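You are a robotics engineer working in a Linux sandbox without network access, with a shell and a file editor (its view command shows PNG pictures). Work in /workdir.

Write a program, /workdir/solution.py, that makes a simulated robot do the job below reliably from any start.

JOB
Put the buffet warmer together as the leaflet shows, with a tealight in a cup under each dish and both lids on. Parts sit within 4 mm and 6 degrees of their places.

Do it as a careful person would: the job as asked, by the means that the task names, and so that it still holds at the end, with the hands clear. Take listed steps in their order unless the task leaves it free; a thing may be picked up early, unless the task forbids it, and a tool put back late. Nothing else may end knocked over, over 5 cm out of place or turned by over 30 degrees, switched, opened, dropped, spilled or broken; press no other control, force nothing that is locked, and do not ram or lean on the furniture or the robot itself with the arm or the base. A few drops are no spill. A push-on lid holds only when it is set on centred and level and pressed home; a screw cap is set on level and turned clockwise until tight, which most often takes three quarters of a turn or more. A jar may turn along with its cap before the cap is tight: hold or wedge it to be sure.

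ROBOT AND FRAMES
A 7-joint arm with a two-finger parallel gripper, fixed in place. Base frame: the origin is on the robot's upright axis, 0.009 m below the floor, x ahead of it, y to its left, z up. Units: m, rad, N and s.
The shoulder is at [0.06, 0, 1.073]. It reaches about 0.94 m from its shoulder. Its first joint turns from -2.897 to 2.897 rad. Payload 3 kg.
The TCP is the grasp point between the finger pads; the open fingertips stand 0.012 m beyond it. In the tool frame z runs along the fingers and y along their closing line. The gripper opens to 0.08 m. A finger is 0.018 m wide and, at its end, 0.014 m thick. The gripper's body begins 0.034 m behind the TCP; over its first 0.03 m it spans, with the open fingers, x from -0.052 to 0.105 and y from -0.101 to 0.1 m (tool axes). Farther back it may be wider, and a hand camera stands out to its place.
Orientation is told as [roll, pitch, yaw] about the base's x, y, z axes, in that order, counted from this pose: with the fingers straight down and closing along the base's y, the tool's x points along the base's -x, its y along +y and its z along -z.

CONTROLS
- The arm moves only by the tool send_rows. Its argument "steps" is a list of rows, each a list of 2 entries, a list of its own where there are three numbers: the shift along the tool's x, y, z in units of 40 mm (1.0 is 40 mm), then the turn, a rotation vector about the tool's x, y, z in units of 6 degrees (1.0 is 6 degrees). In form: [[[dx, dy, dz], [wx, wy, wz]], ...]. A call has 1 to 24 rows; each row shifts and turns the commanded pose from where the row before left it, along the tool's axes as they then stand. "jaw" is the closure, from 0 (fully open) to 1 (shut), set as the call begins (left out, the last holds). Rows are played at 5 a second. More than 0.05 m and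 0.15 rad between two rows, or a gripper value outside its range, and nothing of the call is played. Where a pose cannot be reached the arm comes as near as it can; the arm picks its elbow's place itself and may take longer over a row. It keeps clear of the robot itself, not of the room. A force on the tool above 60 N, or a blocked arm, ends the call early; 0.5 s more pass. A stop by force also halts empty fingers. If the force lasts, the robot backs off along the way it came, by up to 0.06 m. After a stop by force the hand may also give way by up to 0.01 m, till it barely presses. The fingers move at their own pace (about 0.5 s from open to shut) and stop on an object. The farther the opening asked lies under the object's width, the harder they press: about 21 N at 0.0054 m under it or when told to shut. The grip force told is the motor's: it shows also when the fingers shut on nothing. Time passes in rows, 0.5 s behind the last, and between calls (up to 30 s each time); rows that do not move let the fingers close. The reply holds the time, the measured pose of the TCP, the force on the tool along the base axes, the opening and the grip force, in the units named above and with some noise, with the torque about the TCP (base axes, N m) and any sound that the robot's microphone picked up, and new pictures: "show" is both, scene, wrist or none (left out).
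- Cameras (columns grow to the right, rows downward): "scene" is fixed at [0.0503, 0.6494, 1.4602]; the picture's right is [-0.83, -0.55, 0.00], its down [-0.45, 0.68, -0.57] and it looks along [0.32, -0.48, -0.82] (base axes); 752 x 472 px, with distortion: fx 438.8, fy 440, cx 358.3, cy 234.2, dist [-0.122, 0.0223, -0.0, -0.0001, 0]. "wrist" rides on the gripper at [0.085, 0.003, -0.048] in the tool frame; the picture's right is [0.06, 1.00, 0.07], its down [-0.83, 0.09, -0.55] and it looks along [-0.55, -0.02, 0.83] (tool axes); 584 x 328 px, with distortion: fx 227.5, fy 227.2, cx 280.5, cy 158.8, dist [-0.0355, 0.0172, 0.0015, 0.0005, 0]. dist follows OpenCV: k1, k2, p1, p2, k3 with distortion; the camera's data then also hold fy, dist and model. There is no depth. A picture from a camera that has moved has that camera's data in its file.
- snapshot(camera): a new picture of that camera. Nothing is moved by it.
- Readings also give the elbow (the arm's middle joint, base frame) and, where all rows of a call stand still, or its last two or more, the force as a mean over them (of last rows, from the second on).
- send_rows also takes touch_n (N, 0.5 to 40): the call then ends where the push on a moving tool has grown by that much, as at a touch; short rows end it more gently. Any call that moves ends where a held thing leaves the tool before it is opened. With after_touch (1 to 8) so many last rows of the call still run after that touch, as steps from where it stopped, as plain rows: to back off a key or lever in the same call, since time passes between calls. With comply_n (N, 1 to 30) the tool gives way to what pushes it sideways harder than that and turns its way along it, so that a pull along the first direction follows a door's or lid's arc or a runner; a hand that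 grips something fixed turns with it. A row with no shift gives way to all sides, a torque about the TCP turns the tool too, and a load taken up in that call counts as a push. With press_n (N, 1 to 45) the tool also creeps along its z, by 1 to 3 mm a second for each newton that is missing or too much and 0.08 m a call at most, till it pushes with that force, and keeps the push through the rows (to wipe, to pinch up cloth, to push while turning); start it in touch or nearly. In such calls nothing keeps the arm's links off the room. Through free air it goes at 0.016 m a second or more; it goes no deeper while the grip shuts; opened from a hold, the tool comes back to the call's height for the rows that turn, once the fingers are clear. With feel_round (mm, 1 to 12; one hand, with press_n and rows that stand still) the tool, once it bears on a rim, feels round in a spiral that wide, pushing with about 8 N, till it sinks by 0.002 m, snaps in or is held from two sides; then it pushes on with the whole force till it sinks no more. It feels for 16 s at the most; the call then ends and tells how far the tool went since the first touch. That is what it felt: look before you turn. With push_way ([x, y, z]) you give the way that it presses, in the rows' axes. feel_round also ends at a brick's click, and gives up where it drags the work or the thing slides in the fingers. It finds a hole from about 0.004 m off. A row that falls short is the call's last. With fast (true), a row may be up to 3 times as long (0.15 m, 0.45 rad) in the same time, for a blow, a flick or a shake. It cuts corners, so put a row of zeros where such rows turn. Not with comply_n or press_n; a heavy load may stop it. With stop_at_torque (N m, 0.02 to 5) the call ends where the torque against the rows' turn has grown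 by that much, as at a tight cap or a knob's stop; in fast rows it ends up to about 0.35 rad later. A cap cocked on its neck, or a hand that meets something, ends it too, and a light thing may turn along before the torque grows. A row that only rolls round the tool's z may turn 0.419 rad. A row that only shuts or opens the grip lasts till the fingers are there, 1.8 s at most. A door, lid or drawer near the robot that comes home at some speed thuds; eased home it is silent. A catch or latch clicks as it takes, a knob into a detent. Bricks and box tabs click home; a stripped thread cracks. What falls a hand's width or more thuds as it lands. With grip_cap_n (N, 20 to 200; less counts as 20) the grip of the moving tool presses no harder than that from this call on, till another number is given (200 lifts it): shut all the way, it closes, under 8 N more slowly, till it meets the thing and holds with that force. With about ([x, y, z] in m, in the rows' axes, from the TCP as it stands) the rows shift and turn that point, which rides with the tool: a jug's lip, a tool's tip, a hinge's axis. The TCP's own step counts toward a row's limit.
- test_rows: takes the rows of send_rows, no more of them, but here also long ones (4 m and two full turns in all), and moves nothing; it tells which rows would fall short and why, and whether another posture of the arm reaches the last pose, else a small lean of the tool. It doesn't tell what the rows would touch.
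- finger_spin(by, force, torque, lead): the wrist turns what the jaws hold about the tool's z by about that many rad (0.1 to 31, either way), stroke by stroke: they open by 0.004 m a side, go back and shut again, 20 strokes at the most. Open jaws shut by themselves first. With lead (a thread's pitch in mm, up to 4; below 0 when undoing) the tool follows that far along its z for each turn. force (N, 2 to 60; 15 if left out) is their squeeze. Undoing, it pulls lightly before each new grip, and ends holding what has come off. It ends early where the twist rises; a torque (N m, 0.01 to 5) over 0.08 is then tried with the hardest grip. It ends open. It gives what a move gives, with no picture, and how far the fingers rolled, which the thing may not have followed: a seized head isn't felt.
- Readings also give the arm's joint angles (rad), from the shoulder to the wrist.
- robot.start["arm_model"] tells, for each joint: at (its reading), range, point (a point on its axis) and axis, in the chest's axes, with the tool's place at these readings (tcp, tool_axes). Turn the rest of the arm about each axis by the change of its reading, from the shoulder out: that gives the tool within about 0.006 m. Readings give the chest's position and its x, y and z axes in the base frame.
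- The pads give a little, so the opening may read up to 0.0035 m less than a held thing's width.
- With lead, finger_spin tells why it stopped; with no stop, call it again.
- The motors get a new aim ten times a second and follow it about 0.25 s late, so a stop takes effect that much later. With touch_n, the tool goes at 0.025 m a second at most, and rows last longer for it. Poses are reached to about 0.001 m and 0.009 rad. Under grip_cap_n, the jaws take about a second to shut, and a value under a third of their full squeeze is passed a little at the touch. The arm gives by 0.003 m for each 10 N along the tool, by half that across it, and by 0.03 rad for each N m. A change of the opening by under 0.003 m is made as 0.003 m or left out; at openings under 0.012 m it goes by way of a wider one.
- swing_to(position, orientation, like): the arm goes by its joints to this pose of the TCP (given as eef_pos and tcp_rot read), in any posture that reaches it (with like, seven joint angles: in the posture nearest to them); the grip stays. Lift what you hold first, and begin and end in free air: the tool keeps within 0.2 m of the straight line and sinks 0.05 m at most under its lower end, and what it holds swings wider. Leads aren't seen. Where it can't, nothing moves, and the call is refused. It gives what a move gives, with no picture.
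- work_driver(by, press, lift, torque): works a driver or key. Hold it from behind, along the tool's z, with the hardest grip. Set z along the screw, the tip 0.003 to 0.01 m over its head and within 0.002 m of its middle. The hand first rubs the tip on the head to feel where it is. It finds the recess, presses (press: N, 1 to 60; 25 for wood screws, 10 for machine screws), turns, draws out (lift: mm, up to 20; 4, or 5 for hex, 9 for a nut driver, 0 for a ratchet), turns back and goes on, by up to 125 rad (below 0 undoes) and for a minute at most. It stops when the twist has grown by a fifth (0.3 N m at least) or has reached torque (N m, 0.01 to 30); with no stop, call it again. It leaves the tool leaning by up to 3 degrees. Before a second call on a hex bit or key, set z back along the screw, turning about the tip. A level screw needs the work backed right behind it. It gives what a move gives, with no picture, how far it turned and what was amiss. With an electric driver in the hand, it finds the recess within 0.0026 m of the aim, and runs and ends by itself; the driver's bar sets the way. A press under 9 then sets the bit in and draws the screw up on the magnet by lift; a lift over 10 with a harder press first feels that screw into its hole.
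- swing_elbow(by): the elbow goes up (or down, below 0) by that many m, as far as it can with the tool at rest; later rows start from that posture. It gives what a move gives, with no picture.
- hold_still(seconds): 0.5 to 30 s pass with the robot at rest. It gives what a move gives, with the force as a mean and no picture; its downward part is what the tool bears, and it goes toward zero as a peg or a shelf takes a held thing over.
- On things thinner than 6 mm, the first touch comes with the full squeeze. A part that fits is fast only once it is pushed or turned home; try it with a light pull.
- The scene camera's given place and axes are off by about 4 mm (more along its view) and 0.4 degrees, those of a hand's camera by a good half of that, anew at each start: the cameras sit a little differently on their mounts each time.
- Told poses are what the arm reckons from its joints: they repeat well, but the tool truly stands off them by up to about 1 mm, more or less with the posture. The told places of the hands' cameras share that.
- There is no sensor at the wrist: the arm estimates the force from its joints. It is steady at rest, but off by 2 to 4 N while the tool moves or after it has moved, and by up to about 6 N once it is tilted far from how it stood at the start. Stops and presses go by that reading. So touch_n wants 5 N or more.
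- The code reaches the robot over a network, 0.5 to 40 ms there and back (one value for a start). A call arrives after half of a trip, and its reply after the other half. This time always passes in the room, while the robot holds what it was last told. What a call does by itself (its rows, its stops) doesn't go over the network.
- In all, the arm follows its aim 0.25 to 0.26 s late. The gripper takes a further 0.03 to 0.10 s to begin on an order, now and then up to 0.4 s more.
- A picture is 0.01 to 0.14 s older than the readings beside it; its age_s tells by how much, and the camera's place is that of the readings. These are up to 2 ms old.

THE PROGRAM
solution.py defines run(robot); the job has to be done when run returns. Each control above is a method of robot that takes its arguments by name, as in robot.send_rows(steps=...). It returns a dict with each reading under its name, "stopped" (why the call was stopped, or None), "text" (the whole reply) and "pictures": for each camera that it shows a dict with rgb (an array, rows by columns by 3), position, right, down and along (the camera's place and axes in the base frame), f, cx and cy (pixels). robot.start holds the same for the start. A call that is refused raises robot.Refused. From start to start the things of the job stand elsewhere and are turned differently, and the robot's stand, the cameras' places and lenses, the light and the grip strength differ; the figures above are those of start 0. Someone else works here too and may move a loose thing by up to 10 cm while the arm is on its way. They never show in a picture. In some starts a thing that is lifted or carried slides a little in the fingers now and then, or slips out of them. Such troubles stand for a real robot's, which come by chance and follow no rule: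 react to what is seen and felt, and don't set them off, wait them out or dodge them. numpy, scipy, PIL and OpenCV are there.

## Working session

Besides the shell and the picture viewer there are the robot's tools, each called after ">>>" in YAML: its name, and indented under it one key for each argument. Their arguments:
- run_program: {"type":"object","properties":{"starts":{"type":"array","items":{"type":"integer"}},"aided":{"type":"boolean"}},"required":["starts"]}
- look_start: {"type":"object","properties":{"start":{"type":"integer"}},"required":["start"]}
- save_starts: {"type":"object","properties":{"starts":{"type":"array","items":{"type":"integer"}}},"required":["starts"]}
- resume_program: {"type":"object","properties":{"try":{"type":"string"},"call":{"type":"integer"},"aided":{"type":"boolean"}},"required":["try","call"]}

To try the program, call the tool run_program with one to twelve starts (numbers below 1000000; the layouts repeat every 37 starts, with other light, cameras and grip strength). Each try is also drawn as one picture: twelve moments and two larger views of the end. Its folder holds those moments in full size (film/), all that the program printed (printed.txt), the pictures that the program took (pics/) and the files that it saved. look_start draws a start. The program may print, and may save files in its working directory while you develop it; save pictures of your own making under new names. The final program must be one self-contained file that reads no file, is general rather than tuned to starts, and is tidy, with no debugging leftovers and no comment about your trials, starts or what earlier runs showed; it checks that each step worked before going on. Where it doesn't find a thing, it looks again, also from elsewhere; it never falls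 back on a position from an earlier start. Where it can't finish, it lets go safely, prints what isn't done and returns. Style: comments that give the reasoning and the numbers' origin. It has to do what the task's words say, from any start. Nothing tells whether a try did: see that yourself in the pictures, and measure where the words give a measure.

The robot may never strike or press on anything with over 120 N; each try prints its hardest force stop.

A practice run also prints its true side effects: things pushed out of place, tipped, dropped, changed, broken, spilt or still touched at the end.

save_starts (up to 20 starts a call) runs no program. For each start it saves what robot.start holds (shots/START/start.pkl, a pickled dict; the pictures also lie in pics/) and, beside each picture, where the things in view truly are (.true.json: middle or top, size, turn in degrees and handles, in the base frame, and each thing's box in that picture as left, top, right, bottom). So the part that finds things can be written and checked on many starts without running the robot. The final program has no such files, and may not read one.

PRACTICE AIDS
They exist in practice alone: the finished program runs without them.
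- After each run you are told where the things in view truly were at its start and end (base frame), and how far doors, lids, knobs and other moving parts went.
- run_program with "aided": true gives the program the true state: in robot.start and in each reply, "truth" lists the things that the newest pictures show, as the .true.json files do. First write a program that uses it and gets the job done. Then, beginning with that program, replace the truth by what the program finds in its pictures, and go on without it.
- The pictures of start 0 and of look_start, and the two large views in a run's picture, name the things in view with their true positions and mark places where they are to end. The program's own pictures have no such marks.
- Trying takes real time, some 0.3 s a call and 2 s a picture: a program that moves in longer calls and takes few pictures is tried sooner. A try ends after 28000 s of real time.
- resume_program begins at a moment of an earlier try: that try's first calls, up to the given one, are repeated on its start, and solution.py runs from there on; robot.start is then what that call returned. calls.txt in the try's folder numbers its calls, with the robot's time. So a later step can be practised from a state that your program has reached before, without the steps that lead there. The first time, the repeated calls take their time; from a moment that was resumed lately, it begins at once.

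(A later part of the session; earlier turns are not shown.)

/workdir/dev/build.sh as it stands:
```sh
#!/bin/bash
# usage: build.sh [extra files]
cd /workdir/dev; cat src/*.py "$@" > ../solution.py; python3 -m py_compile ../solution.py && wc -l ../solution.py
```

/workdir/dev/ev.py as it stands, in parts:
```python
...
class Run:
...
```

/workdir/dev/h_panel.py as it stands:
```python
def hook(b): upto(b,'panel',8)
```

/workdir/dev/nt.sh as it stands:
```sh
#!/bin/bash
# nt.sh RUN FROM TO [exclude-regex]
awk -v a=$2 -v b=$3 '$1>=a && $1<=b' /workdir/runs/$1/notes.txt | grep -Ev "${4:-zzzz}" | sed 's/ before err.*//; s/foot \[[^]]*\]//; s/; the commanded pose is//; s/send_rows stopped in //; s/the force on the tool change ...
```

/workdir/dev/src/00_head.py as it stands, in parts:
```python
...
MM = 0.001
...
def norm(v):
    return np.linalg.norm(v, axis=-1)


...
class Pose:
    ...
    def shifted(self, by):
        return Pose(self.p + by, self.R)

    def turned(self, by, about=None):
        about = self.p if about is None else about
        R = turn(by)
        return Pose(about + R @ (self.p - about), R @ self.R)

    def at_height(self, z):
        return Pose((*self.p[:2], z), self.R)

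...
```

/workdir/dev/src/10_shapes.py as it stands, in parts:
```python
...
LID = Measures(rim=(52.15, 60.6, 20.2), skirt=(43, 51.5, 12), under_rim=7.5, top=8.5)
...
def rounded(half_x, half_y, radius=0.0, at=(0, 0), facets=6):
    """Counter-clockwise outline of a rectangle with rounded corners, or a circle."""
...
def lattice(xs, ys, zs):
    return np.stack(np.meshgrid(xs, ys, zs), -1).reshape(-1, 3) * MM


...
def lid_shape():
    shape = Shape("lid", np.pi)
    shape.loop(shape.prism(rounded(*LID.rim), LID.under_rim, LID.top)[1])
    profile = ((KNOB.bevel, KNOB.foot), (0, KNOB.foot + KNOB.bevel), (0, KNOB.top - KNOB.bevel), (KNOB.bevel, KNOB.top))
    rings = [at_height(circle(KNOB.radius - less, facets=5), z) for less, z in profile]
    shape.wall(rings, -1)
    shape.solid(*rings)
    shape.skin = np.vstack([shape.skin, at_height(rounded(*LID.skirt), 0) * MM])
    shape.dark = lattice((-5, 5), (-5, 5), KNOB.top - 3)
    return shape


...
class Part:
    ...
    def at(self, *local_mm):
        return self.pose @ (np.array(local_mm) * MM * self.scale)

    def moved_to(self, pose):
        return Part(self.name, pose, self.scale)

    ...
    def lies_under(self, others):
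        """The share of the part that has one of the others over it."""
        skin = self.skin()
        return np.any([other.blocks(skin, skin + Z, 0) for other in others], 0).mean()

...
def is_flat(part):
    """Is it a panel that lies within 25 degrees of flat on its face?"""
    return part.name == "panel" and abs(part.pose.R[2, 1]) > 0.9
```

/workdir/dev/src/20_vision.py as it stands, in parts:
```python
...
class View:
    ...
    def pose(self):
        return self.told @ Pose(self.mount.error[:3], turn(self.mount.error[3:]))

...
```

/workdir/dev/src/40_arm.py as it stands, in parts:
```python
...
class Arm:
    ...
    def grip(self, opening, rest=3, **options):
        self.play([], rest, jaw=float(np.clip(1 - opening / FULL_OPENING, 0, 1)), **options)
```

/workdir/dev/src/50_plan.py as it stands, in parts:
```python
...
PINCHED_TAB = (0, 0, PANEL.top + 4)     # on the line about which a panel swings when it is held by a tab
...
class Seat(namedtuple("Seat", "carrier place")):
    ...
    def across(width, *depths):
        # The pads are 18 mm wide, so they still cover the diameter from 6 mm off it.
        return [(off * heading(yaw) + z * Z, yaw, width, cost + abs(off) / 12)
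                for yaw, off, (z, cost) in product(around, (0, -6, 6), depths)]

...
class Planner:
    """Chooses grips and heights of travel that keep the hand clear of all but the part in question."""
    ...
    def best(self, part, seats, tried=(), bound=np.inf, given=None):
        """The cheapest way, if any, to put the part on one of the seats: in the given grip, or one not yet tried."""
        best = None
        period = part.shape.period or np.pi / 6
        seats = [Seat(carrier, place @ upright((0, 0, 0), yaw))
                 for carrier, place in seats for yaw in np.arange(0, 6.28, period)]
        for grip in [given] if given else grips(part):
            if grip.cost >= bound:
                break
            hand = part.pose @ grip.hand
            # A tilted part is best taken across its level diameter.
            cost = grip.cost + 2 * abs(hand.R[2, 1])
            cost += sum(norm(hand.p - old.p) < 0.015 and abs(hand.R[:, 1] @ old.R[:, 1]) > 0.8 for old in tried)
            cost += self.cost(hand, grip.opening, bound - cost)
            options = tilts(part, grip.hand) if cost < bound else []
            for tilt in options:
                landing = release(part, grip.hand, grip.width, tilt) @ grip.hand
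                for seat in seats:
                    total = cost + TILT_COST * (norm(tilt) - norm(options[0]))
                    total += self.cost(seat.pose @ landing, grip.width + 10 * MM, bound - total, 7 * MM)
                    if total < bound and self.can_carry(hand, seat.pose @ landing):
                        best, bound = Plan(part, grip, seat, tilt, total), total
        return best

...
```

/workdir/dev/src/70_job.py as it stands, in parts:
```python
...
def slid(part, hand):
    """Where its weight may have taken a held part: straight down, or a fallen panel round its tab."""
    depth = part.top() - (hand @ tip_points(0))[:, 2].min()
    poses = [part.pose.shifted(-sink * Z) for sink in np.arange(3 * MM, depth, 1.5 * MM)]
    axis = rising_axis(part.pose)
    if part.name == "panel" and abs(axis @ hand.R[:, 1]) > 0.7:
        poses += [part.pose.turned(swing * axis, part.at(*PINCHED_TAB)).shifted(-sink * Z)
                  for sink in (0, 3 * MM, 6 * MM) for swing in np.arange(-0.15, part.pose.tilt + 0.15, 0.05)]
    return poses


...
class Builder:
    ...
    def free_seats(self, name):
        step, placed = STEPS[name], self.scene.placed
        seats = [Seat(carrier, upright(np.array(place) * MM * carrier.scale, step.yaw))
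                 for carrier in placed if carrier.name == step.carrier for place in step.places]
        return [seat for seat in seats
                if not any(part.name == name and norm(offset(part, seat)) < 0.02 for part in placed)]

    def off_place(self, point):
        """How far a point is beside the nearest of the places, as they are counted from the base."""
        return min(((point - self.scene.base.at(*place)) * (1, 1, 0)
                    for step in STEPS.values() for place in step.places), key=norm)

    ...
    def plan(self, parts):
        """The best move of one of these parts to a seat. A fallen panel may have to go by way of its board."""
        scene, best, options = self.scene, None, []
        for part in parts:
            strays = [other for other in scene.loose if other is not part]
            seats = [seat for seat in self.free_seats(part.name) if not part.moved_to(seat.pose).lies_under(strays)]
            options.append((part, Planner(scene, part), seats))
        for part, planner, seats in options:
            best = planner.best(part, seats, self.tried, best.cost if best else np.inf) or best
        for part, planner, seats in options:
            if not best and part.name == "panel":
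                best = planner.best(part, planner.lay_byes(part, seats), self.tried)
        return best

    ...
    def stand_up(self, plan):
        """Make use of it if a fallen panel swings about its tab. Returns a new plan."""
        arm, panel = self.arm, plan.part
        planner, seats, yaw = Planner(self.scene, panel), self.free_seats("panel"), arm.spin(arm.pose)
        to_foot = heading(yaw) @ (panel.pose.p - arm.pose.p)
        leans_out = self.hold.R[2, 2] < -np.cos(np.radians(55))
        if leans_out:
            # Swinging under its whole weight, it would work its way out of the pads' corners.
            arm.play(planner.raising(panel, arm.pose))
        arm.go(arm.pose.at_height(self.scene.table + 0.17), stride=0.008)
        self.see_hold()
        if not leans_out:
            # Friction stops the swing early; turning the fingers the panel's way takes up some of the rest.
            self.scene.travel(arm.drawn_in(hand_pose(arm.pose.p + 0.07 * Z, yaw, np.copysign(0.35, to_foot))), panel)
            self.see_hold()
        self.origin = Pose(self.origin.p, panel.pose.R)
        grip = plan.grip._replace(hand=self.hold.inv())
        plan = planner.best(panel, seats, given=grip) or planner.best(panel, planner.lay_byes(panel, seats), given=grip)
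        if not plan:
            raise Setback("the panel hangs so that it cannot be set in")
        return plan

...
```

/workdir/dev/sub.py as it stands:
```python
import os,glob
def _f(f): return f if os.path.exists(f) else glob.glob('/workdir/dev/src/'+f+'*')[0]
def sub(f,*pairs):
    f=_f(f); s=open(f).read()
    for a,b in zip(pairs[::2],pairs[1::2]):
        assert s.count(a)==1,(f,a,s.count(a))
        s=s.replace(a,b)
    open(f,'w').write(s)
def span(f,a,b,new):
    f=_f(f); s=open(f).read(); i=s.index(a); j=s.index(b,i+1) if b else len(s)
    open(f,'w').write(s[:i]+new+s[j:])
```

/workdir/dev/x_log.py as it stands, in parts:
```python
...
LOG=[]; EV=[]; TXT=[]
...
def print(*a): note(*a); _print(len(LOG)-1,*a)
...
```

```bash
cd /workdir/dev; cat > /tmp/e.py <<'E'
from sub import *
sub('10','''    shape.skin = np.vstack([shape.skin, at_height(rounded(*LID.skirt), 0) * MM])
''','''    plate = lattice(np.arange(-40, 41, 8), np.arange(-48, 49, 8), LID.top)
    shape.skin = np.vstack([shape.skin, plate, at_height(rounded(*LID.skirt), 0) * MM])
''')
sub('70','''        poses += [part.pose.turned(swing * axis, part.at(*PINCHED_TAB)).shifted(-sink * Z)
                  for sink in (0, 3 * MM, 6 * MM) for swing in np.arange(-0.15, part.pose.tilt + 0.15, 0.05)]
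''','''        # The hand may have turned by 45 degrees since it swung, so it can hang to either side.
        swings = sorted(np.arange(-0.8, max(0.8, part.pose.tilt + 0.15), 0.05), key=abs)
        poses += [part.pose.turned(swing * axis, part.at(*PINCHED_TAB)).shifted(-sink * Z)
                  for sink in (0, 3 * MM, 6 * MM) for swing in swings]
''')
sub('50','''            # A tilted part is best taken across its level diameter.
            cost = grip.cost + 2 * abs(hand.R[2, 1])
            cost += sum(norm(hand.p - old.p) < 0.015 and abs(hand.R[:, 1] @ old.R[:, 1]) > 0.8 for old in tried)
''','''            failures = sum(norm(hand.p - old.p) < 0.015 and abs(hand.R[:, 1] @ old.R[:, 1]) > 0.8 for old in tried)
            # A flat panel is better dragged elsewhere than tried a third time in the same way.
            if failures > 1 and is_flat(part):
                continue
            # A tilted part is best taken across its level diameter.
            cost = grip.cost + failures + 2 * abs(hand.R[2, 1])
''')
E
PYTHONPATH=. python3 /tmp/e.py; ./build.sh x_log.py; cat mkresume.py; grep -n "STOCK" ../runs/045_start119/notes.txt | head -3
```

```text
2185 ../solution.py
# usage: mkresume.py RUN CALL [extra python appended in the hook]  -> x_resume.py ; state is that of the last event at or before CALL
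from ev import *
import base64,zlib,types
def state(run,call,first=None):
    R=Run(first or run); e=R.EV[0]; ns=sorted(R.files)[1:12]; V=[R.view(n,e[5]) for n in ns]
    Sc=Scene(types.SimpleNamespace(shoulder=np.array([.06,0,1.07]))); Sc.add(P(e[2])); Sc.loose=[P(d) for d in e[4]]; Sc.scale=Sc.base.scale; Sc.table=Sc.base.pose.p[2]
    Sc.find_fixtures(Sc.whole_table(V)); parts=[e[2]]+e[4]; spot=None
    for v in Run(run).EV:
        if v[0] in('track','hand') and v[1][-1]<=call: parts=[v[3]]+v[4]; spot=None
        if v[0]=='stock' and v[1]-1<=call: parts=v[3]+v[4]; spot=v[2][0]
    start={k:v for k,v in R.LOG[0][2].items() if k not in('truth','text')}
    return dict(start=start,parts=parts,fixtures=[(p.name,p.pose.p,p.pose.R,p.scale) for p in Sc.fixtures],error=e[5],table=Sc.table,spot=spot)
RESTORE='''
def restore(robot,ST):
    now=robot.start; robot.start=ST['start']; b=Builder(robot); b.arm.take(now); s=b.scene
    mk=lambda d:Part(d[0],Pose(d[1],d[2]),d[3])
    for d in sorted(ST['parts'],key=lambda d:d[0]!='base'): s.add(mk(d))
    s.fixtures=[mk(d) for d in ST['fixtures']]; s.mount.error=ST['error']; s.table=ST['table']; s.scale=s.base.scale
    for name in STEPS:
        for p in list(s.loose):
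            if p.name==name: b.accept(p)
    b.spot=s.base.middle() if ST['spot'] is None else ST['spot']
    return b
'''
exec(RESTORE)
if __name__=='__main__':
    ST=state(sys.argv[1],int(sys.argv[2]),*sys.argv[3:])
    open('x_resume.py','w').write('\nimport base64,zlib\nST=pickle.loads(zlib.decompress(base64.b64decode(%r)))\n'%base64.b64encode(zlib.compress(pickle.dumps(ST)))+RESTORE+'''
def run(robot):
    spy=Spy(robot); b=restore(spy,ST); s=b.scene
    EV.append(('survey',[0],dump(s.base),dump(s.base),[dump(q) for q in s.loose],s.mount.error))
    try: hook(b); judge(spy)
    except Exception: _print(traceback.format_exc()[-700:])
    pickle.dump((LOG,EV),open('log.pkl','wb')); open('notes.txt','w').write('\\n'.join(TXT)+'\\n')
def upto(b,last,most=5):
    global MOST_SETBACKS; MOST_SETBACKS=most
    old=b.lacking; names=list(STEPS)[:list(STEPS).index(last)+1]
    b.lacking=lambda:{k:v for k,v in old().items() if k in names or sys._getframe(1).f_code.co_name in ("is_crooked","straighten")}
    b.build(); b.withdraw()
''')
5:  2 STOCK
19: 48 STOCK
27: 73 STOCK
```

```bash
cd /workdir/dev; grep -n "failures\|swings = \|plate = lattice" src/*.py; ./build.sh x_log.py; python3 mkresume.py 045_start119 48 036_start119 && ./build.sh x_log.py x_resume.py h_panel.py; sed -n 1,4p ../runs/045_start119/calls.txt | cut -c1-120; wc -l ../runs/045_start119/calls.txt
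```

```text
src/10_shapes.py:192:    plate = lattice(np.arange(-40, 41, 8), np.arange(-48, 49, 8), LID.top)
src/50_plan.py:240:            failures = sum(norm(hand.p - old.p) < 0.015 and abs(hand.R[:, 1] @ old.R[:, 1]) > 0.8 for old in tried)
src/50_plan.py:242:            if failures > 1 and is_flat(part):
src/50_plan.py:245:            cost = grip.cost + failures + 2 * abs(hand.R[2, 1])
src/70_job.py:29:        swings = sorted(np.arange(-0.8, max(0.8, part.pose.tilt + 0.15), 0.05), key=abs)
2185 ../solution.py
2212 ../solution.py
1 6.8 s send_rows
2 9.6 s send_rows
3 10.5 s send_rows
4 15.9 s send_rows
421 ../runs/045_start119/calls.txt
```

>>> resume_program:
  try: "045_start119"
  call: 258
  aided: true

```text
start 119: the program ran to its end; ended at 1007 s after 293 calls; force stops 0; side effects: none; picture: runs/046_start119/film.png
truly, at the start (base frame, m): warmer base middle [0.453, 0.59, 0.75], turned -33.0 degrees; top frame middle [0.331, 0.457, 0.751], turned -49.0 degrees; side panel middle [0.603, 0.409, 0.795], turned 142.0 degrees; burner cup middle [0.648, 0.22, 0.745], turned -99.0 degrees; tealight middle [0.515, 0.304, 0.756], turned -153.0 degrees; small steel dish middle [0.177, 0.805, 0.769], turned -127.0 degrees; small steel lid middle [0.283, 0.666, 0.761], turned -65.0 degrees; side panel middle [0.623, 0.457, 0.795], turned 147.0 degrees; burner cup middle [0.729, 0.334, 0.745], turned -117.0 degrees; tealight middle [0.588, 0.286, 0.756], turned -156.0 degrees; small steel dish middle [0.043, 0.723, 0.769], turned 83.0 degrees; small steel lid middle [0.146, 0.622, 0.761], turned -58.0 degrees; slotted board middle [0.568, 0.363, 0.749], turned -34.0 degrees
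truly, at the end (base frame, m): warmer base middle [0.453, 0.59, 0.75], turned -33.0 degrees; top frame middle [0.331, 0.457, 0.751], turned -49.0 degrees; side panel middle [0.548, 0.529, 0.796], turned -123.0 degrees; burner cup middle [0.497, 0.561, 0.753], turned -51.0 degrees; tealight middle [0.411, 0.618, 0.761], turned -140.0 degrees; small steel dish middle [0.177, 0.805, 0.769], turned -127.0 degrees; small steel lid middle [0.281, 0.662, 0.76], turned -61.0 degrees; side panel middle [0.357, 0.652, 0.796], turned -123.0 degrees; burner cup middle [0.41, 0.619, 0.753], turned -64.0 degrees; tealight middle [0.497, 0.561, 0.761], turned -159.0 degrees; small steel dish middle [0.043, 0.723, 0.769], turned 83.0 degrees; small steel lid middle [0.146, 0.622, 0.761], turned -58.0 degrees; slotted board middle [0.568, 0.363, 0.749], turned -34.0 degrees; buffet warmer leaflet middle [0.685, 0.743, 0.87], turned -46.0 degrees
27 Setback: the part slipped out of the fingers.
114 Setback: the panel does not go into its seat.
153 Setback: the part slipped out of the fingers.
293 c -0,-0,z16 1,1,z16|t 2,1,z25 -0,-0,z25|p 0,1,z63 -1,-0,z63t2|f -30,-178,z14|d -296,30,z34 -364,-112,z34|l -131,-33,z24t5 -222,-140,z25
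```

```bash
cd /workdir/dev; ./nt.sh 046_start119 0 300 "tealight|cup|frame|STOCK|track" | head -90
```

```text
 10 stock: missing [] [('panel','err [-1.0,-0.8,0.1] tilt 90.1/90')] 5s
 16 PICK panel cost 1.21 [31.5,7.5,102.2] lean [  0. -50.   0.] q [ 1.38  1.05  0.    1.23 -0.68  1.24 -0.84] ('base',0)
 23   held 0.0197 27.1 [ 1.585  1.077 -0.298  1.25  -0.41   1.164 -0.951]
 25   in hand panel [0.3,0.2,-0.2] [ 0.  -0.1 -0.5]  0.0197 err [-0.3,-0.8,-0.1] tilt 89.8/90
 27    row 13: the held thing left the tool [0.3312,0.6329,0.898] [0.6,-0.4,0.9] 0.0
 27 Setback: the part slipped out of the fingers.
 37 stock: missing [] [('panel','err [-1.5,-0.3,-0.4] tilt 84.1/85')] 6s
 42 PICK panel cost 4.30 [31.5,11.4,97.2] lean [  0. 110.  -0.] q [ 0.57  0.73  0.    1.84 -0.08  0.7  -0.33] ('board',0)
 49   held 0.0197 27.1 [ 0.902  0.773 -0.349  1.834  0.295  0.717 -0.574]
 51   in hand panel [-4.5,0.1,-0.5] [ 0.5 19.7 -0.2]  0.0197 err [-0.4,-0.6,-1.1] tilt 82.5/83
 53   in hand panel [-10.2,0.4,-1.8] [ 2.2 45.2  0.2]  0.0197 err [-0.9,-0.2,0.0] tilt 37.3/37
 55   in hand panel [-4.8,0.1,-2.3] [ 1.  25.5 -0.6]  0.0197 err [-0.4,-0.3,-0.0] tilt 39.9/40
 58   in hand panel [-0.3,0.2,-0.4] [ 0.   1.1 -0. ]  0.0197 err [0.1,-0.2,0.1] tilt 1.4/1
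 61    row 6: touch [0.3778,0.6766,0.8733] [-1.8,0.2,0.3] 0.0197
 62   down False [-0.3,-0.4,18.6] [-1.2,0.6,-0.9]
 65   in hand panel [0.2,-0.1,-0.0] [-0.3  0.1  0.1]  0.0197 err [0.4,-0.2,0.5] tilt 0.1/0
 71    row 5: touch [0.3784,0.6769,0.8733] [-1.6,-0.3,1.1] 0.0197
 72   down False [-0.1,0.4,18.8] [-1.4,-0.3,0.5]
 75   in hand panel [-0.1,0.2,0.2] [-0.1  0.1  0. ]  0.0197 err [-0.5,-0.3,0.5] tilt 0.2/0
 82    row 6: touch [0.378,0.6771,0.8733] [-2.1,0.7,1.6] 0.0197
 83   down False [-0.5,0.5,18.8] [-1.2,1.1,-0.9]
 86   in hand panel [-0.3,-0.1,0.2] [-0.5 -0.1  0. ]  0.0197 err [0.2,-0.5,0.0] tilt 0.4/0
 92    row 5: touch [0.3801,0.6757,0.8731] [-1.8,1.0,0.3] 0.0197
 93   down False [1.1,-1.4,18.5] [-1.5,1.5,-1.4]
 96   in hand panel [0.3,-0.1,-0.2] [-0.   0.2  0. ]  0.0197 err [0.2,-0.7,-0.1] tilt 0.4/1
102    row 6: touch [0.3795,0.6771,0.8732] [-1.8,0.8,0.0] 0.0197
103   down False [1.0,0.9,18.7] [-2.0,0.7,-2.3]
106   in hand panel [-0.2,-0.1,-0.4] [-0.2  0.  -0. ]  0.0197 err [-0.5,-0.2,0.5] tilt 0.1/0
112    row 5: touch [0.3776,0.6756,0.8734] [-1.9,0.6,1.2] 0.0197
113   down False [-0.8,-0.8,19.3] [-1.7,0.6,-1.7]
114 Setback: the panel does not go into its seat.
124   down True [0.3,0.0,-0.1] [0.9,0.5,-0.1]
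136 stock: missing [] [('panel','err [-1.4,-0.3,-0.2] tilt 100.6/100')] 5s
142 PICK panel cost 2.30 [-31.5,9.5,99.9] lean [  0. -50.   0.] q [0.96 1.06 0.   1.19 0.63 1.17 0.99] ('base',0)
149   held 0.0197 27.2 [ 1.115  1.086 -0.237  1.162  0.834  1.25   0.927]
151   in hand panel [2.2,-0.0,1.7] [  0.8 -15.2   0.4]  0.0197 err [-0.7,0.0,-0.1] tilt 69.3/69
152    row 24: the held thing left the tool [0.2982,0.6765,0.8632] [-1.5,-0.3,0.1] 0.0
153 Setback: the part slipped out of the fingers.
163 stock: missing [] [('panel','err [-0.6,-0.7,-0.3] tilt 84.3/84')] 4s
168 PICK panel cost 2.89 [31.5,9.4,100.9] lean [ 0. 60. -0.] q [ 1.    1.36  0.    0.64  0.44  1.28 -1.91] ('base',0)
180   held 0.0197 26.9 [ 0.955  1.361  0.14   0.634  0.29   1.269 -1.861]
182   in hand panel [-3.2,0.1,1.0] [ 0.5 15.3 -0.8]  0.0197 err [-0.5,-0.0,-0.1] tilt 69.3/69
185   in hand panel [0.2,0.2,-1.1] [-0.3  4.2 -0.1]  0.0197 err [0.4,-0.7,1.3] tilt 3.0/3
189   in hand panel [1.1,-0.1,-0.4] [-0.4  0.  -0. ]  0.0197 err [-0.6,-1.3,2.9] tilt 0.3/1
196   down True [0.7,-0.7,0.9] [-1.2,1.6,1.2]
205   seat panel [0.7,0.4,0.3] tilt 0.1 yaw 0.1
210 PICK panel cost 3.99 [-31.5,10.4,97.6] lean [  0. 110.  -0.] q [ 0.65  0.68  0.    1.93 -0.06  0.7  -0.22] ('board',0)
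221   held 0.0197 27.1 [ 1.164  0.771 -0.513  1.918  0.48   0.754 -0.559]
223   in hand panel [-2.2,-0.1,-0.1] [-1.4 16.2  0.1]  0.0197 err [-0.5,-0.2,-0.7] tilt 84.0/84
225   in hand panel [-8.2,-0.2,-0.3] [-1.2 34.5  0.5]  0.0197 err [-0.8,-1.6,-4.1] tilt 49.5/54
227   in hand panel [-5.8,-0.4,-3.2] [-2.6 31.1  0.3]  0.0197 err [-0.6,-0.2,-0.5] tilt 47.8/48
229   in hand panel [-0.2,0.3,-0.3] [0.  0.5 0.1]  0.0197 err [-0.7,-1.2,-0.4] tilt 0.7/1
236   down True [-1.8,0.6,-1.2] [-1.0,0.5,-1.4]
245   seat panel [-0.2,-1.2,0.3] tilt 2.2 yaw 0.1
250 PICK panel cost 0.08 [0.0,0.0,75.8] lean [0. 0. 0.] q [ 0.83  0.83  0.    1.48 -0.05  0.83 -0.12] ('base',0)
257   held 0.0027 27.2 [ 1.216  0.906 -0.489  1.464  0.452  0.883 -0.384]
272 PICK panel cost 0.98 [9.3,0.0,87.9] lean [0. 0. 0.] q [ 0.82  0.85  0.    1.41  0.04  0.89 -0.2 ] ('base',0)
279   held 0.0024 26.4 [ 1.166  0.906 -0.466  1.407  0.497  0.949 -0.426]
293 c -0,-0,z16 1,1,z16|t 2,1,z25 -0,-0,z25|p 0,1,z63 -1,-0,z63t2|f -30,-178,z14|d -296,30,z34 -364,-112,z34|l -131,-33,z24t5 -222,-140,z25
```

```bash
cd /workdir/dev; ./build.sh x_log.py; ./nt.sh 046_start119 229 300 "tealight|cup|frame|STOCK"; python3 - <<'E'
from ev import *
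R=Run('046_start119')
for n in range(229,294):
    l=R.LOG[n]; T=[t for t in l[2].get('truth') or [] if t['name']=='side panel' and t['centre'][0]>.45]
    print(n,len(l[1].get('steps',[])),l[1].get('jaw'),l[2]['eef_pos'],l[2]['tcp_rot'],l[2]['contact_force'],l[2]['gripper_width'],[(t['centre'],t['tilt'],t['foot_top_z']) for t in T])
E
```

```text
2185 ../solution.py
229   in hand panel [-0.2,0.3,-0.3] [0.  0.5 0.1]  0.0197 err [-0.7,-1.2,-0.4] tilt 0.7/1
229 track base 1 0.90 [0.1,-0.6,0.0] err [-0.2,-0.8,-0.0] tilt 0.2/0
236   down True [-1.8,0.6,-1.2] [-1.0,0.5,-1.4]
245 track panel 2 0.93 [-0.0,-0.1,0.0] err [-0.3,0.2,0.3] tilt 2.2/2
245   seat panel [-0.2,-1.2,0.3] tilt 2.2 yaw 0.1
250 track panel 2 0.94 [-0.1,0.1,0.2] err [-0.4,0.0,0.6] tilt 2.0/2
250 PICK panel cost 0.08 [0.0,0.0,75.8] lean [0. 0. 0.] q [ 0.83  0.83  0.    1.48 -0.05  0.83 -0.12] ('base',0)
254 track panel 1 0.79 [-0.1,-0.0,-0.0] err [-0.5,-0.0,0.6] tilt 2.0/2
257   held 0.0027 27.2 [ 1.216  0.906 -0.489  1.464  0.452  0.883 -0.384]
267 track panel 2 0.91 [0.5,-0.0,-2.2] err [-0.9,-0.5,0.2] tilt 2.1/2
272 track panel 2 0.93 [-0.0,-0.1,0.1] err [-1.0,-0.6,0.3] tilt 2.0/2
272 PICK panel cost 0.98 [9.3,0.0,87.9] lean [0. 0. 0.] q [ 0.82  0.85  0.    1.41  0.04  0.89 -0.2 ] ('base',0)
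276 track panel 1 0.70 [-0.7,-1.5,-0.0] err [-1.7,-2.0,0.3] tilt 2.0/2
279   held 0.0024 26.4 [ 1.166  0.906 -0.466  1.407  0.497  0.949 -0.426]
290 track panel 2 0.91 [0.5,-0.1,-2.3] err [-0.8,-0.4,0.6] tilt 0.1/0
293 c -0,-0,z16 1,1,z16|t 2,1,z25 -0,-0,z25|p 0,1,z63 -1,-0,z63t2|f -30,-178,z14|d -296,30,z34 -364,-112,z34|l -131,-33,z24t5 -222,-140,z25
229 2 None [0.5295, 0.5009, 0.8965] [-0.026, 0.492, 2.619] [-2.1, 0.7, -0.8] 0.0197 [([0.548, 0.528, 0.841], 1, [0.79, 0.892])]
230 2 None [0.5303, 0.5009, 0.8748] [-0.019, 0.484, 2.63] [-0.7, 0.4, -0.6] 0.0197 [([0.548, 0.528, 0.819], 0, [0.768, 0.869])]
231 2 None [0.5303, 0.5009, 0.875] [-0.019, 0.484, 2.63] [-0.7, 0.4, -0.7] 0.0197 [([0.548, 0.528, 0.819], 0, [0.768, 0.869])]
232 2 None [0.53, 0.5018, 0.8755] [-0.019, 0.484, 2.63] [-1.1, 0.1, -0.8] 0.0197 [([0.548, 0.529, 0.819], 0, [0.769, 0.87])]
233 2 None [0.5297, 0.5009, 0.8741] [-0.019, 0.484, 2.63] [-2.2, 0.5, -1.8] 0.0197 [([0.547, 0.528, 0.818], 0, [0.768, 0.869])]
234 2 None [0.5299, 0.5007, 0.8749] [-0.019, 0.484, 2.63] [-1.8, 0.7, -1.9] 0.0197 [([0.547, 0.528, 0.819], 0, [0.768, 0.869])]
235 2 None [0.5298, 0.5018, 0.8755] [-0.019, 0.484, 2.63] [-2.0, -0.2, -1.6] 0.0197 [([0.547, 0.529, 0.819], 0, [0.769, 0.87])]
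236 16 None [0.529, 0.501, 0.853] [-0.021, 0.473, 2.63] [-1.0, 0.5, -1.4] 0.0197 [([0.547, 0.528, 0.797], 1, [0.746, 0.848])]
237 4 0.62875 [0.5289, 0.501, 0.8529] [-0.021, 0.473, 2.63] [-1.0, 0.5, -0.7] 0.0296 [([0.546, 0.528, 0.796], 2, [0.746, 0.847])]
238 6 None [0.5282, 0.5006, 0.8928] [-0.021, 0.473, 2.63] [-1.9, 0.4, -0.4] 0.0296 [([0.546, 0.528, 0.796], 2, [0.746, 0.847])]
239 2 None [0.5283, 0.5007, 0.898] [-0.021, 0.473, 2.63] [-2.2, 0.3, -1.0] 0.0296 [([0.546, 0.528, 0.796], 2, [0.746, 0.847])]
240 2 None [0.5284, 0.5008, 0.9075] [-0.021, 0.473, 2.63] [-1.3, 0.0, -2.1] 0.0296 [([0.546, 0.528, 0.796], 2, [0.746, 0.847])]
241 3 0.0 [0.5284, 0.5008, 0.9075] [-0.021, 0.473, 2.63] [-1.2, 0.0, -2.1] 0.0799 [([0.546, 0.528, 0.796], 2, [0.746, 0.847])]
242 7 None [0.5477, 0.5282, 0.9334] [0.003, 0.0, 3.114] [-1.1, -0.4, -0.6] 0.0799 [([0.546, 0.528, 0.796], 2, [0.746, 0.847])]
243 2 None [0.5476, 0.5282, 0.9335] [0.003, 0.002, 3.112] [-1.0, -0.3, -0.6] 0.0799 [([0.546, 0.528, 0.796], 2, [0.746, 0.847])]
244 13 None [0.5484, 0.527, 0.9328] [-0.001, 0.0, 1.714] [0.1, 1.0, 0.1] 0.0799 [([0.546, 0.528, 0.796], 2, [0.746, 0.847])]
245 2 None [0.5484, 0.5271, 0.9331] [-0.001, 0.0, 1.716] [0.0, 1.0, 0.1] 0.0799 [([0.546, 0.528, 0.796], 2, [0.746, 0.847])]
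246 3 0.0 [0.5484, 0.5271, 0.933] [-0.001, 0.0, 1.716] [0.0, 1.0, 0.1] 0.0799 [([0.546, 0.528, 0.796], 2, [0.746, 0.847])]
247 11 None [0.5468, 0.5279, 0.9332] [0.0, 0.0, 2.859] [-1.3, -0.7, 0.0] 0.0799 [([0.546, 0.528, 0.796], 2, [0.746, 0.847])]
248 2 None [0.5466, 0.528, 0.9331] [0.0, 0.0, 2.859] [-1.3, -0.6, 0.0] 0.0799 [([0.546, 0.528, 0.796], 2, [0.746, 0.847])]
249 13 None [0.5463, 0.5281, 0.9336] [0.002, 0.0, 1.466] [-0.7, 0.2, 0.7] 0.0799 [([0.546, 0.528, 0.796], 2, [0.746, 0.847])]
250 2 None [0.546, 0.5283, 0.9334] [0.002, 0.0, 1.468] [-0.8, 0.2, 0.8] 0.0799 [([0.546, 0.528, 0.796], 2, [0.746, 0.847])]
251 3 0.7903012369109211 [0.5461, 0.5283, 0.9334] [0.002, 0.0, 1.468] [-0.8, 0.2, 0.7] 0.0173 [([0.546, 0.528, 0.796], 2, [0.746, 0.847])]
252 6 None [0.5454, 0.5284, 0.8972] [-0.033, 0.0, 0.984] [-0.3, 1.1, -0.2] 0.0173 [([0.546, 0.528, 0.796], 2, [0.746, 0.847])]
253 2 None [0.5448, 0.5285, 0.884] [-0.04, -0.005, 0.986] [-0.6, -0.7, 0.9] 0.0173 [([0.546, 0.528, 0.796], 2, [0.746, 0.847])]
254 2 None [0.5449, 0.5285, 0.8841] [-0.04, -0.005, 0.986] [-0.6, -0.7, 0.9] 0.0173 [([0.546, 0.528, 0.796], 2, [0.746, 0.847])]
255 2 None [0.5438, 0.5293, 0.8641] [-0.033, 0.002, 0.986] [0.5, 0.1, 0.7] 0.0173 [([0.546, 0.528, 0.796], 2, [0.746, 0.847])]
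256 15 None [0.5449, 0.5286, 0.8217] [-0.033, 0.002, 0.986] [-1.4, 0.0, 1.3] 0.0173 [([0.546, 0.528, 0.796], 2, [0.746, 0.847])]
257 6 1.0 [0.545, 0.5285, 0.8218] [-0.035, 0.0, 0.986] [-1.2, -0.5, 1.8] 0.0027 [([0.546, 0.528, 0.796], 2, [0.746, 0.847])]
258 2 None [0.5465, 0.5276, 0.8237] [-0.005, 0.004, 0.986] [0.2, 0.0, -0.6] 0.0027 [([0.547, 0.528, 0.798], 0, [0.748, 0.849])]
259 4 0.84125 [0.5463, 0.5277, 0.8246] [-0.005, 0.004, 0.986] [-0.5, -0.1, 0.0] 0.0129 [([0.549, 0.527, 0.796], 2, [0.746, 0.847])]
260 6 None [0.5462, 0.5279, 0.8642] [-0.005, 0.004, 0.986] [-0.7, -0.5, 0.1] 0.0129 [([0.549, 0.527, 0.796], 2, [0.746, 0.847])]
261 2 None [0.5463, 0.5279, 0.8978] [-0.005, 0.002, 0.986] [-0.1, -0.7, 0.5] 0.0129 [([0.549, 0.527, 0.796], 2, [0.746, 0.847])]
262 2 None [0.5462, 0.5276, 0.9081] [-0.005, 0.004, 0.986] [-0.7, -0.8, -1.1] 0.0129 [([0.549, 0.527, 0.796], 2, [0.746, 0.847])]
263 3 0.0 [0.5462, 0.5276, 0.9081] [-0.005, 0.004, 0.986] [-0.7, -0.8, -1.2] 0.0799 [([0.549, 0.527, 0.796], 2, [0.746, 0.847])]
264 5 None [0.5476, 0.5268, 0.9352] [0.005, -0.001, 1.466] [-1.7, 0.0, -0.3] 0.0799 [([0.549, 0.527, 0.796], 2, [0.746, 0.847])]
265 2 None [0.5476, 0.5268, 0.9351] [0.004, -0.001, 1.464] [-1.7, 0.0, -0.3] 0.0799 [([0.549, 0.527, 0.796], 2, [0.746, 0.847])]
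266 13 None [0.5467, 0.5277, 0.9354] [0.0, 0.005, 2.862] [-1.3, 0.8, 0.3] 0.0799 [([0.549, 0.527, 0.796], 2, [0.746, 0.847])]
267 2 None [0.5467, 0.5278, 0.9355] [0.0, 0.005, 2.86] [-1.3, 0.9, 0.3] 0.0799 [([0.549, 0.527, 0.796], 2, [0.746, 0.847])]
268 3 0.0 [0.5467, 0.5278, 0.9354] [0.0, 0.005, 2.86] [-1.3, 0.9, 0.3] 0.0799 [([0.549, 0.527, 0.796], 2, [0.746, 0.847])]
269 2 None [0.5494, 0.527, 0.9329] [0.003, -0.002, 2.86] [-0.6, 0.4, 0.2] 0.0799 [([0.549, 0.527, 0.796], 2, [0.746, 0.847])]
270 2 None [0.5494, 0.527, 0.933] [0.003, -0.002, 2.86] [-0.6, 0.4, 0.1] 0.0799 [([0.549, 0.527, 0.796], 2, [0.746, 0.847])]
271 13 None [0.5487, 0.5258, 0.933] [0.0, -0.007, 1.463] [-1.1, 0.1, -0.6] 0.0799 [([0.549, 0.527, 0.796], 2, [0.746, 0.847])]
272 2 None [0.5487, 0.5258, 0.9331] [0.0, -0.007, 1.463] [-1.1, 0.1, -0.5] 0.0799 [([0.549, 0.527, 0.796], 2, [0.746, 0.847])]
273 3 0.7903012369109211 [0.5487, 0.5258, 0.9331] [0.0, -0.007, 1.463] [-1.1, 0.1, -0.6] 0.0167 [([0.549, 0.527, 0.796], 2, [0.746, 0.847])]
274 5 None [0.5545, 0.5333, 0.8976] [0.032, 0.004, 0.988] [-0.6, 0.0, -0.4] 0.0167 [([0.549, 0.527, 0.796], 2, [0.746, 0.847])]
275 2 None [0.5542, 0.5335, 0.8833] [0.039, -0.004, 0.99] [-0.8, 0.8, 0.6] 0.0167 [([0.549, 0.527, 0.796], 2, [0.746, 0.847])]
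276 2 None [0.5543, 0.5336, 0.8834] [0.037, -0.003, 0.989] [-0.8, 0.8, 0.6] 0.0167 [([0.549, 0.527, 0.796], 2, [0.746, 0.847])]
277 2 None [0.5542, 0.5315, 0.8633] [0.031, 0.004, 0.981] [0.3, 0.6, 0.9] 0.0167 [([0.549, 0.527, 0.796], 2, [0.746, 0.847])]
278 11 None [0.5532, 0.5317, 0.8345] [0.037, -0.004, 0.981] [-0.7, 0.1, 0.7] 0.0167 [([0.549, 0.527, 0.796], 2, [0.746, 0.847])]
279 6 1.0 [0.5531, 0.5317, 0.8346] [0.037, -0.004, 0.983] [-1.1, -0.1, 1.0] 0.0024 [([0.549, 0.527, 0.796], 2, [0.746, 0.847])]
280 2 None [0.5518, 0.5348, 0.8359] [0.0, -0.002, 0.983] [-0.1, -2.2, 0.1] 0.0024 [([0.548, 0.529, 0.798], 0, [0.748, 0.849])]
281 2 None [0.5515, 0.535, 0.8372] [-0.002, -0.004, 0.984] [0.0, -0.7, -0.4] 0.0024 [([0.548, 0.529, 0.799], 0, [0.749, 0.85])]
282 4 0.845 [0.5516, 0.5349, 0.837] [0.002, -0.002, 0.986] [-1.1, -0.4, 0.1] 0.0126 [([0.548, 0.529, 0.796], 0, [0.746, 0.847])]
283 6 None [0.5515, 0.5349, 0.8772] [0.002, -0.002, 0.986] [-0.5, -0.9, 0.1] 0.0126 [([0.548, 0.529, 0.796], 0, [0.746, 0.847])]
284 2 None [0.5512, 0.535, 0.8979] [0.002, -0.002, 0.986] [0.2, -0.3, -0.7] 0.0126 [([0.548, 0.529, 0.796], 0, [0.746, 0.847])]
285 2 None [0.5512, 0.5347, 0.9078] [0.002, 0.0, 0.986] [-0.6, 0.7, 0.0] 0.0126 [([0.548, 0.529, 0.796], 0, [0.746, 0.847])]
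286 3 0.0 [0.5511, 0.5347, 0.9078] [0.002, 0.0, 0.986] [-0.7, 0.6, 0.0] 0.0799 [([0.548, 0.529, 0.796], 0, [0.746, 0.847])]
287 5 None [0.5476, 0.5272, 0.9358] [0.0, -0.002, 1.459] [-0.3, 0.4, 0.0] 0.0799 [([0.548, 0.529, 0.796], 0, [0.746, 0.847])]
288 2 None [0.5476, 0.5272, 0.9356] [0.0, -0.002, 1.457] [-0.3, 0.4, 0.0] 0.0799 [([0.548, 0.529, 0.796], 0, [0.746, 0.847])]
289 13 None [0.5482, 0.5284, 0.9363] [0.0, 0.005, 2.862] [-1.1, -0.4, 0.7] 0.0799 [([0.548, 0.529, 0.796], 0, [0.746, 0.847])]
290 2 None [0.5481, 0.5284, 0.9364] [0.0, 0.005, 2.862] [-1.1, -0.4, 0.7] 0.0799 [([0.548, 0.529, 0.796], 0, [0.746, 0.847])]
291 4 None [0.5478, 0.528, 0.9672] [-0.002, 0.005, 2.862] [-1.2, 0.6, -0.9] 0.0799 [([0.548, 0.529, 0.796], 0, [0.746, 0.847])]
292 3 0.0 [0.5478, 0.528, 0.9672] [0.0, 0.005, 2.862] [-1.2, 0.6, -0.8] 0.0799 [([0.548, 0.529, 0.796], 0, [0.746, 0.847])]
293 1 None [0.5478, 0.528, 0.9672] [0.0, 0.005, 2.862] [-1.2, 0.6, -0.9] 0.0799 [([0.548, 0.529, 0.796], 0, [0.746, 0.847])]
```

```bash
cd /workdir/dev; cat > /tmp/e.py <<'E'
from sub import *
sub('70','''    def off_place(self, point):
''','''    def open_seats(self, part):
        """The free seats for a part that nothing else has fallen across."""
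        strays = [other for other in self.scene.loose if other is not part]
        return [seat for seat in self.free_seats(part.name) if not part.moved_to(seat.pose).lies_under(strays)]

    def off_place(self, point):
''',
'''        scene, best, options = self.scene, None, []
        for part in parts:
            strays = [other for other in scene.loose if other is not part]
            seats = [seat for seat in self.free_seats(part.name) if not part.moved_to(seat.pose).lies_under(strays)]
            options.append((part, Planner(scene, part), seats))
''','''        best, options = None, [(part, Planner(self.scene, part), self.open_seats(part)) for part in parts]
''',
'''Planner(self.scene, panel), self.free_seats("panel"), arm''','''Planner(self.scene, panel), self.open_seats(panel), arm''')
E
PYTHONPATH=. python3 /tmp/e.py; ./build.sh; python3 lint.py; ./build.sh x_log.py
```

```text
2109 ../solution.py
undefined {'why'}
unused ['run', '__matmul__', '__init__', '_']
unused attrs set()
blank runs [] trailing 0
[]
2186 ../solution.py
```

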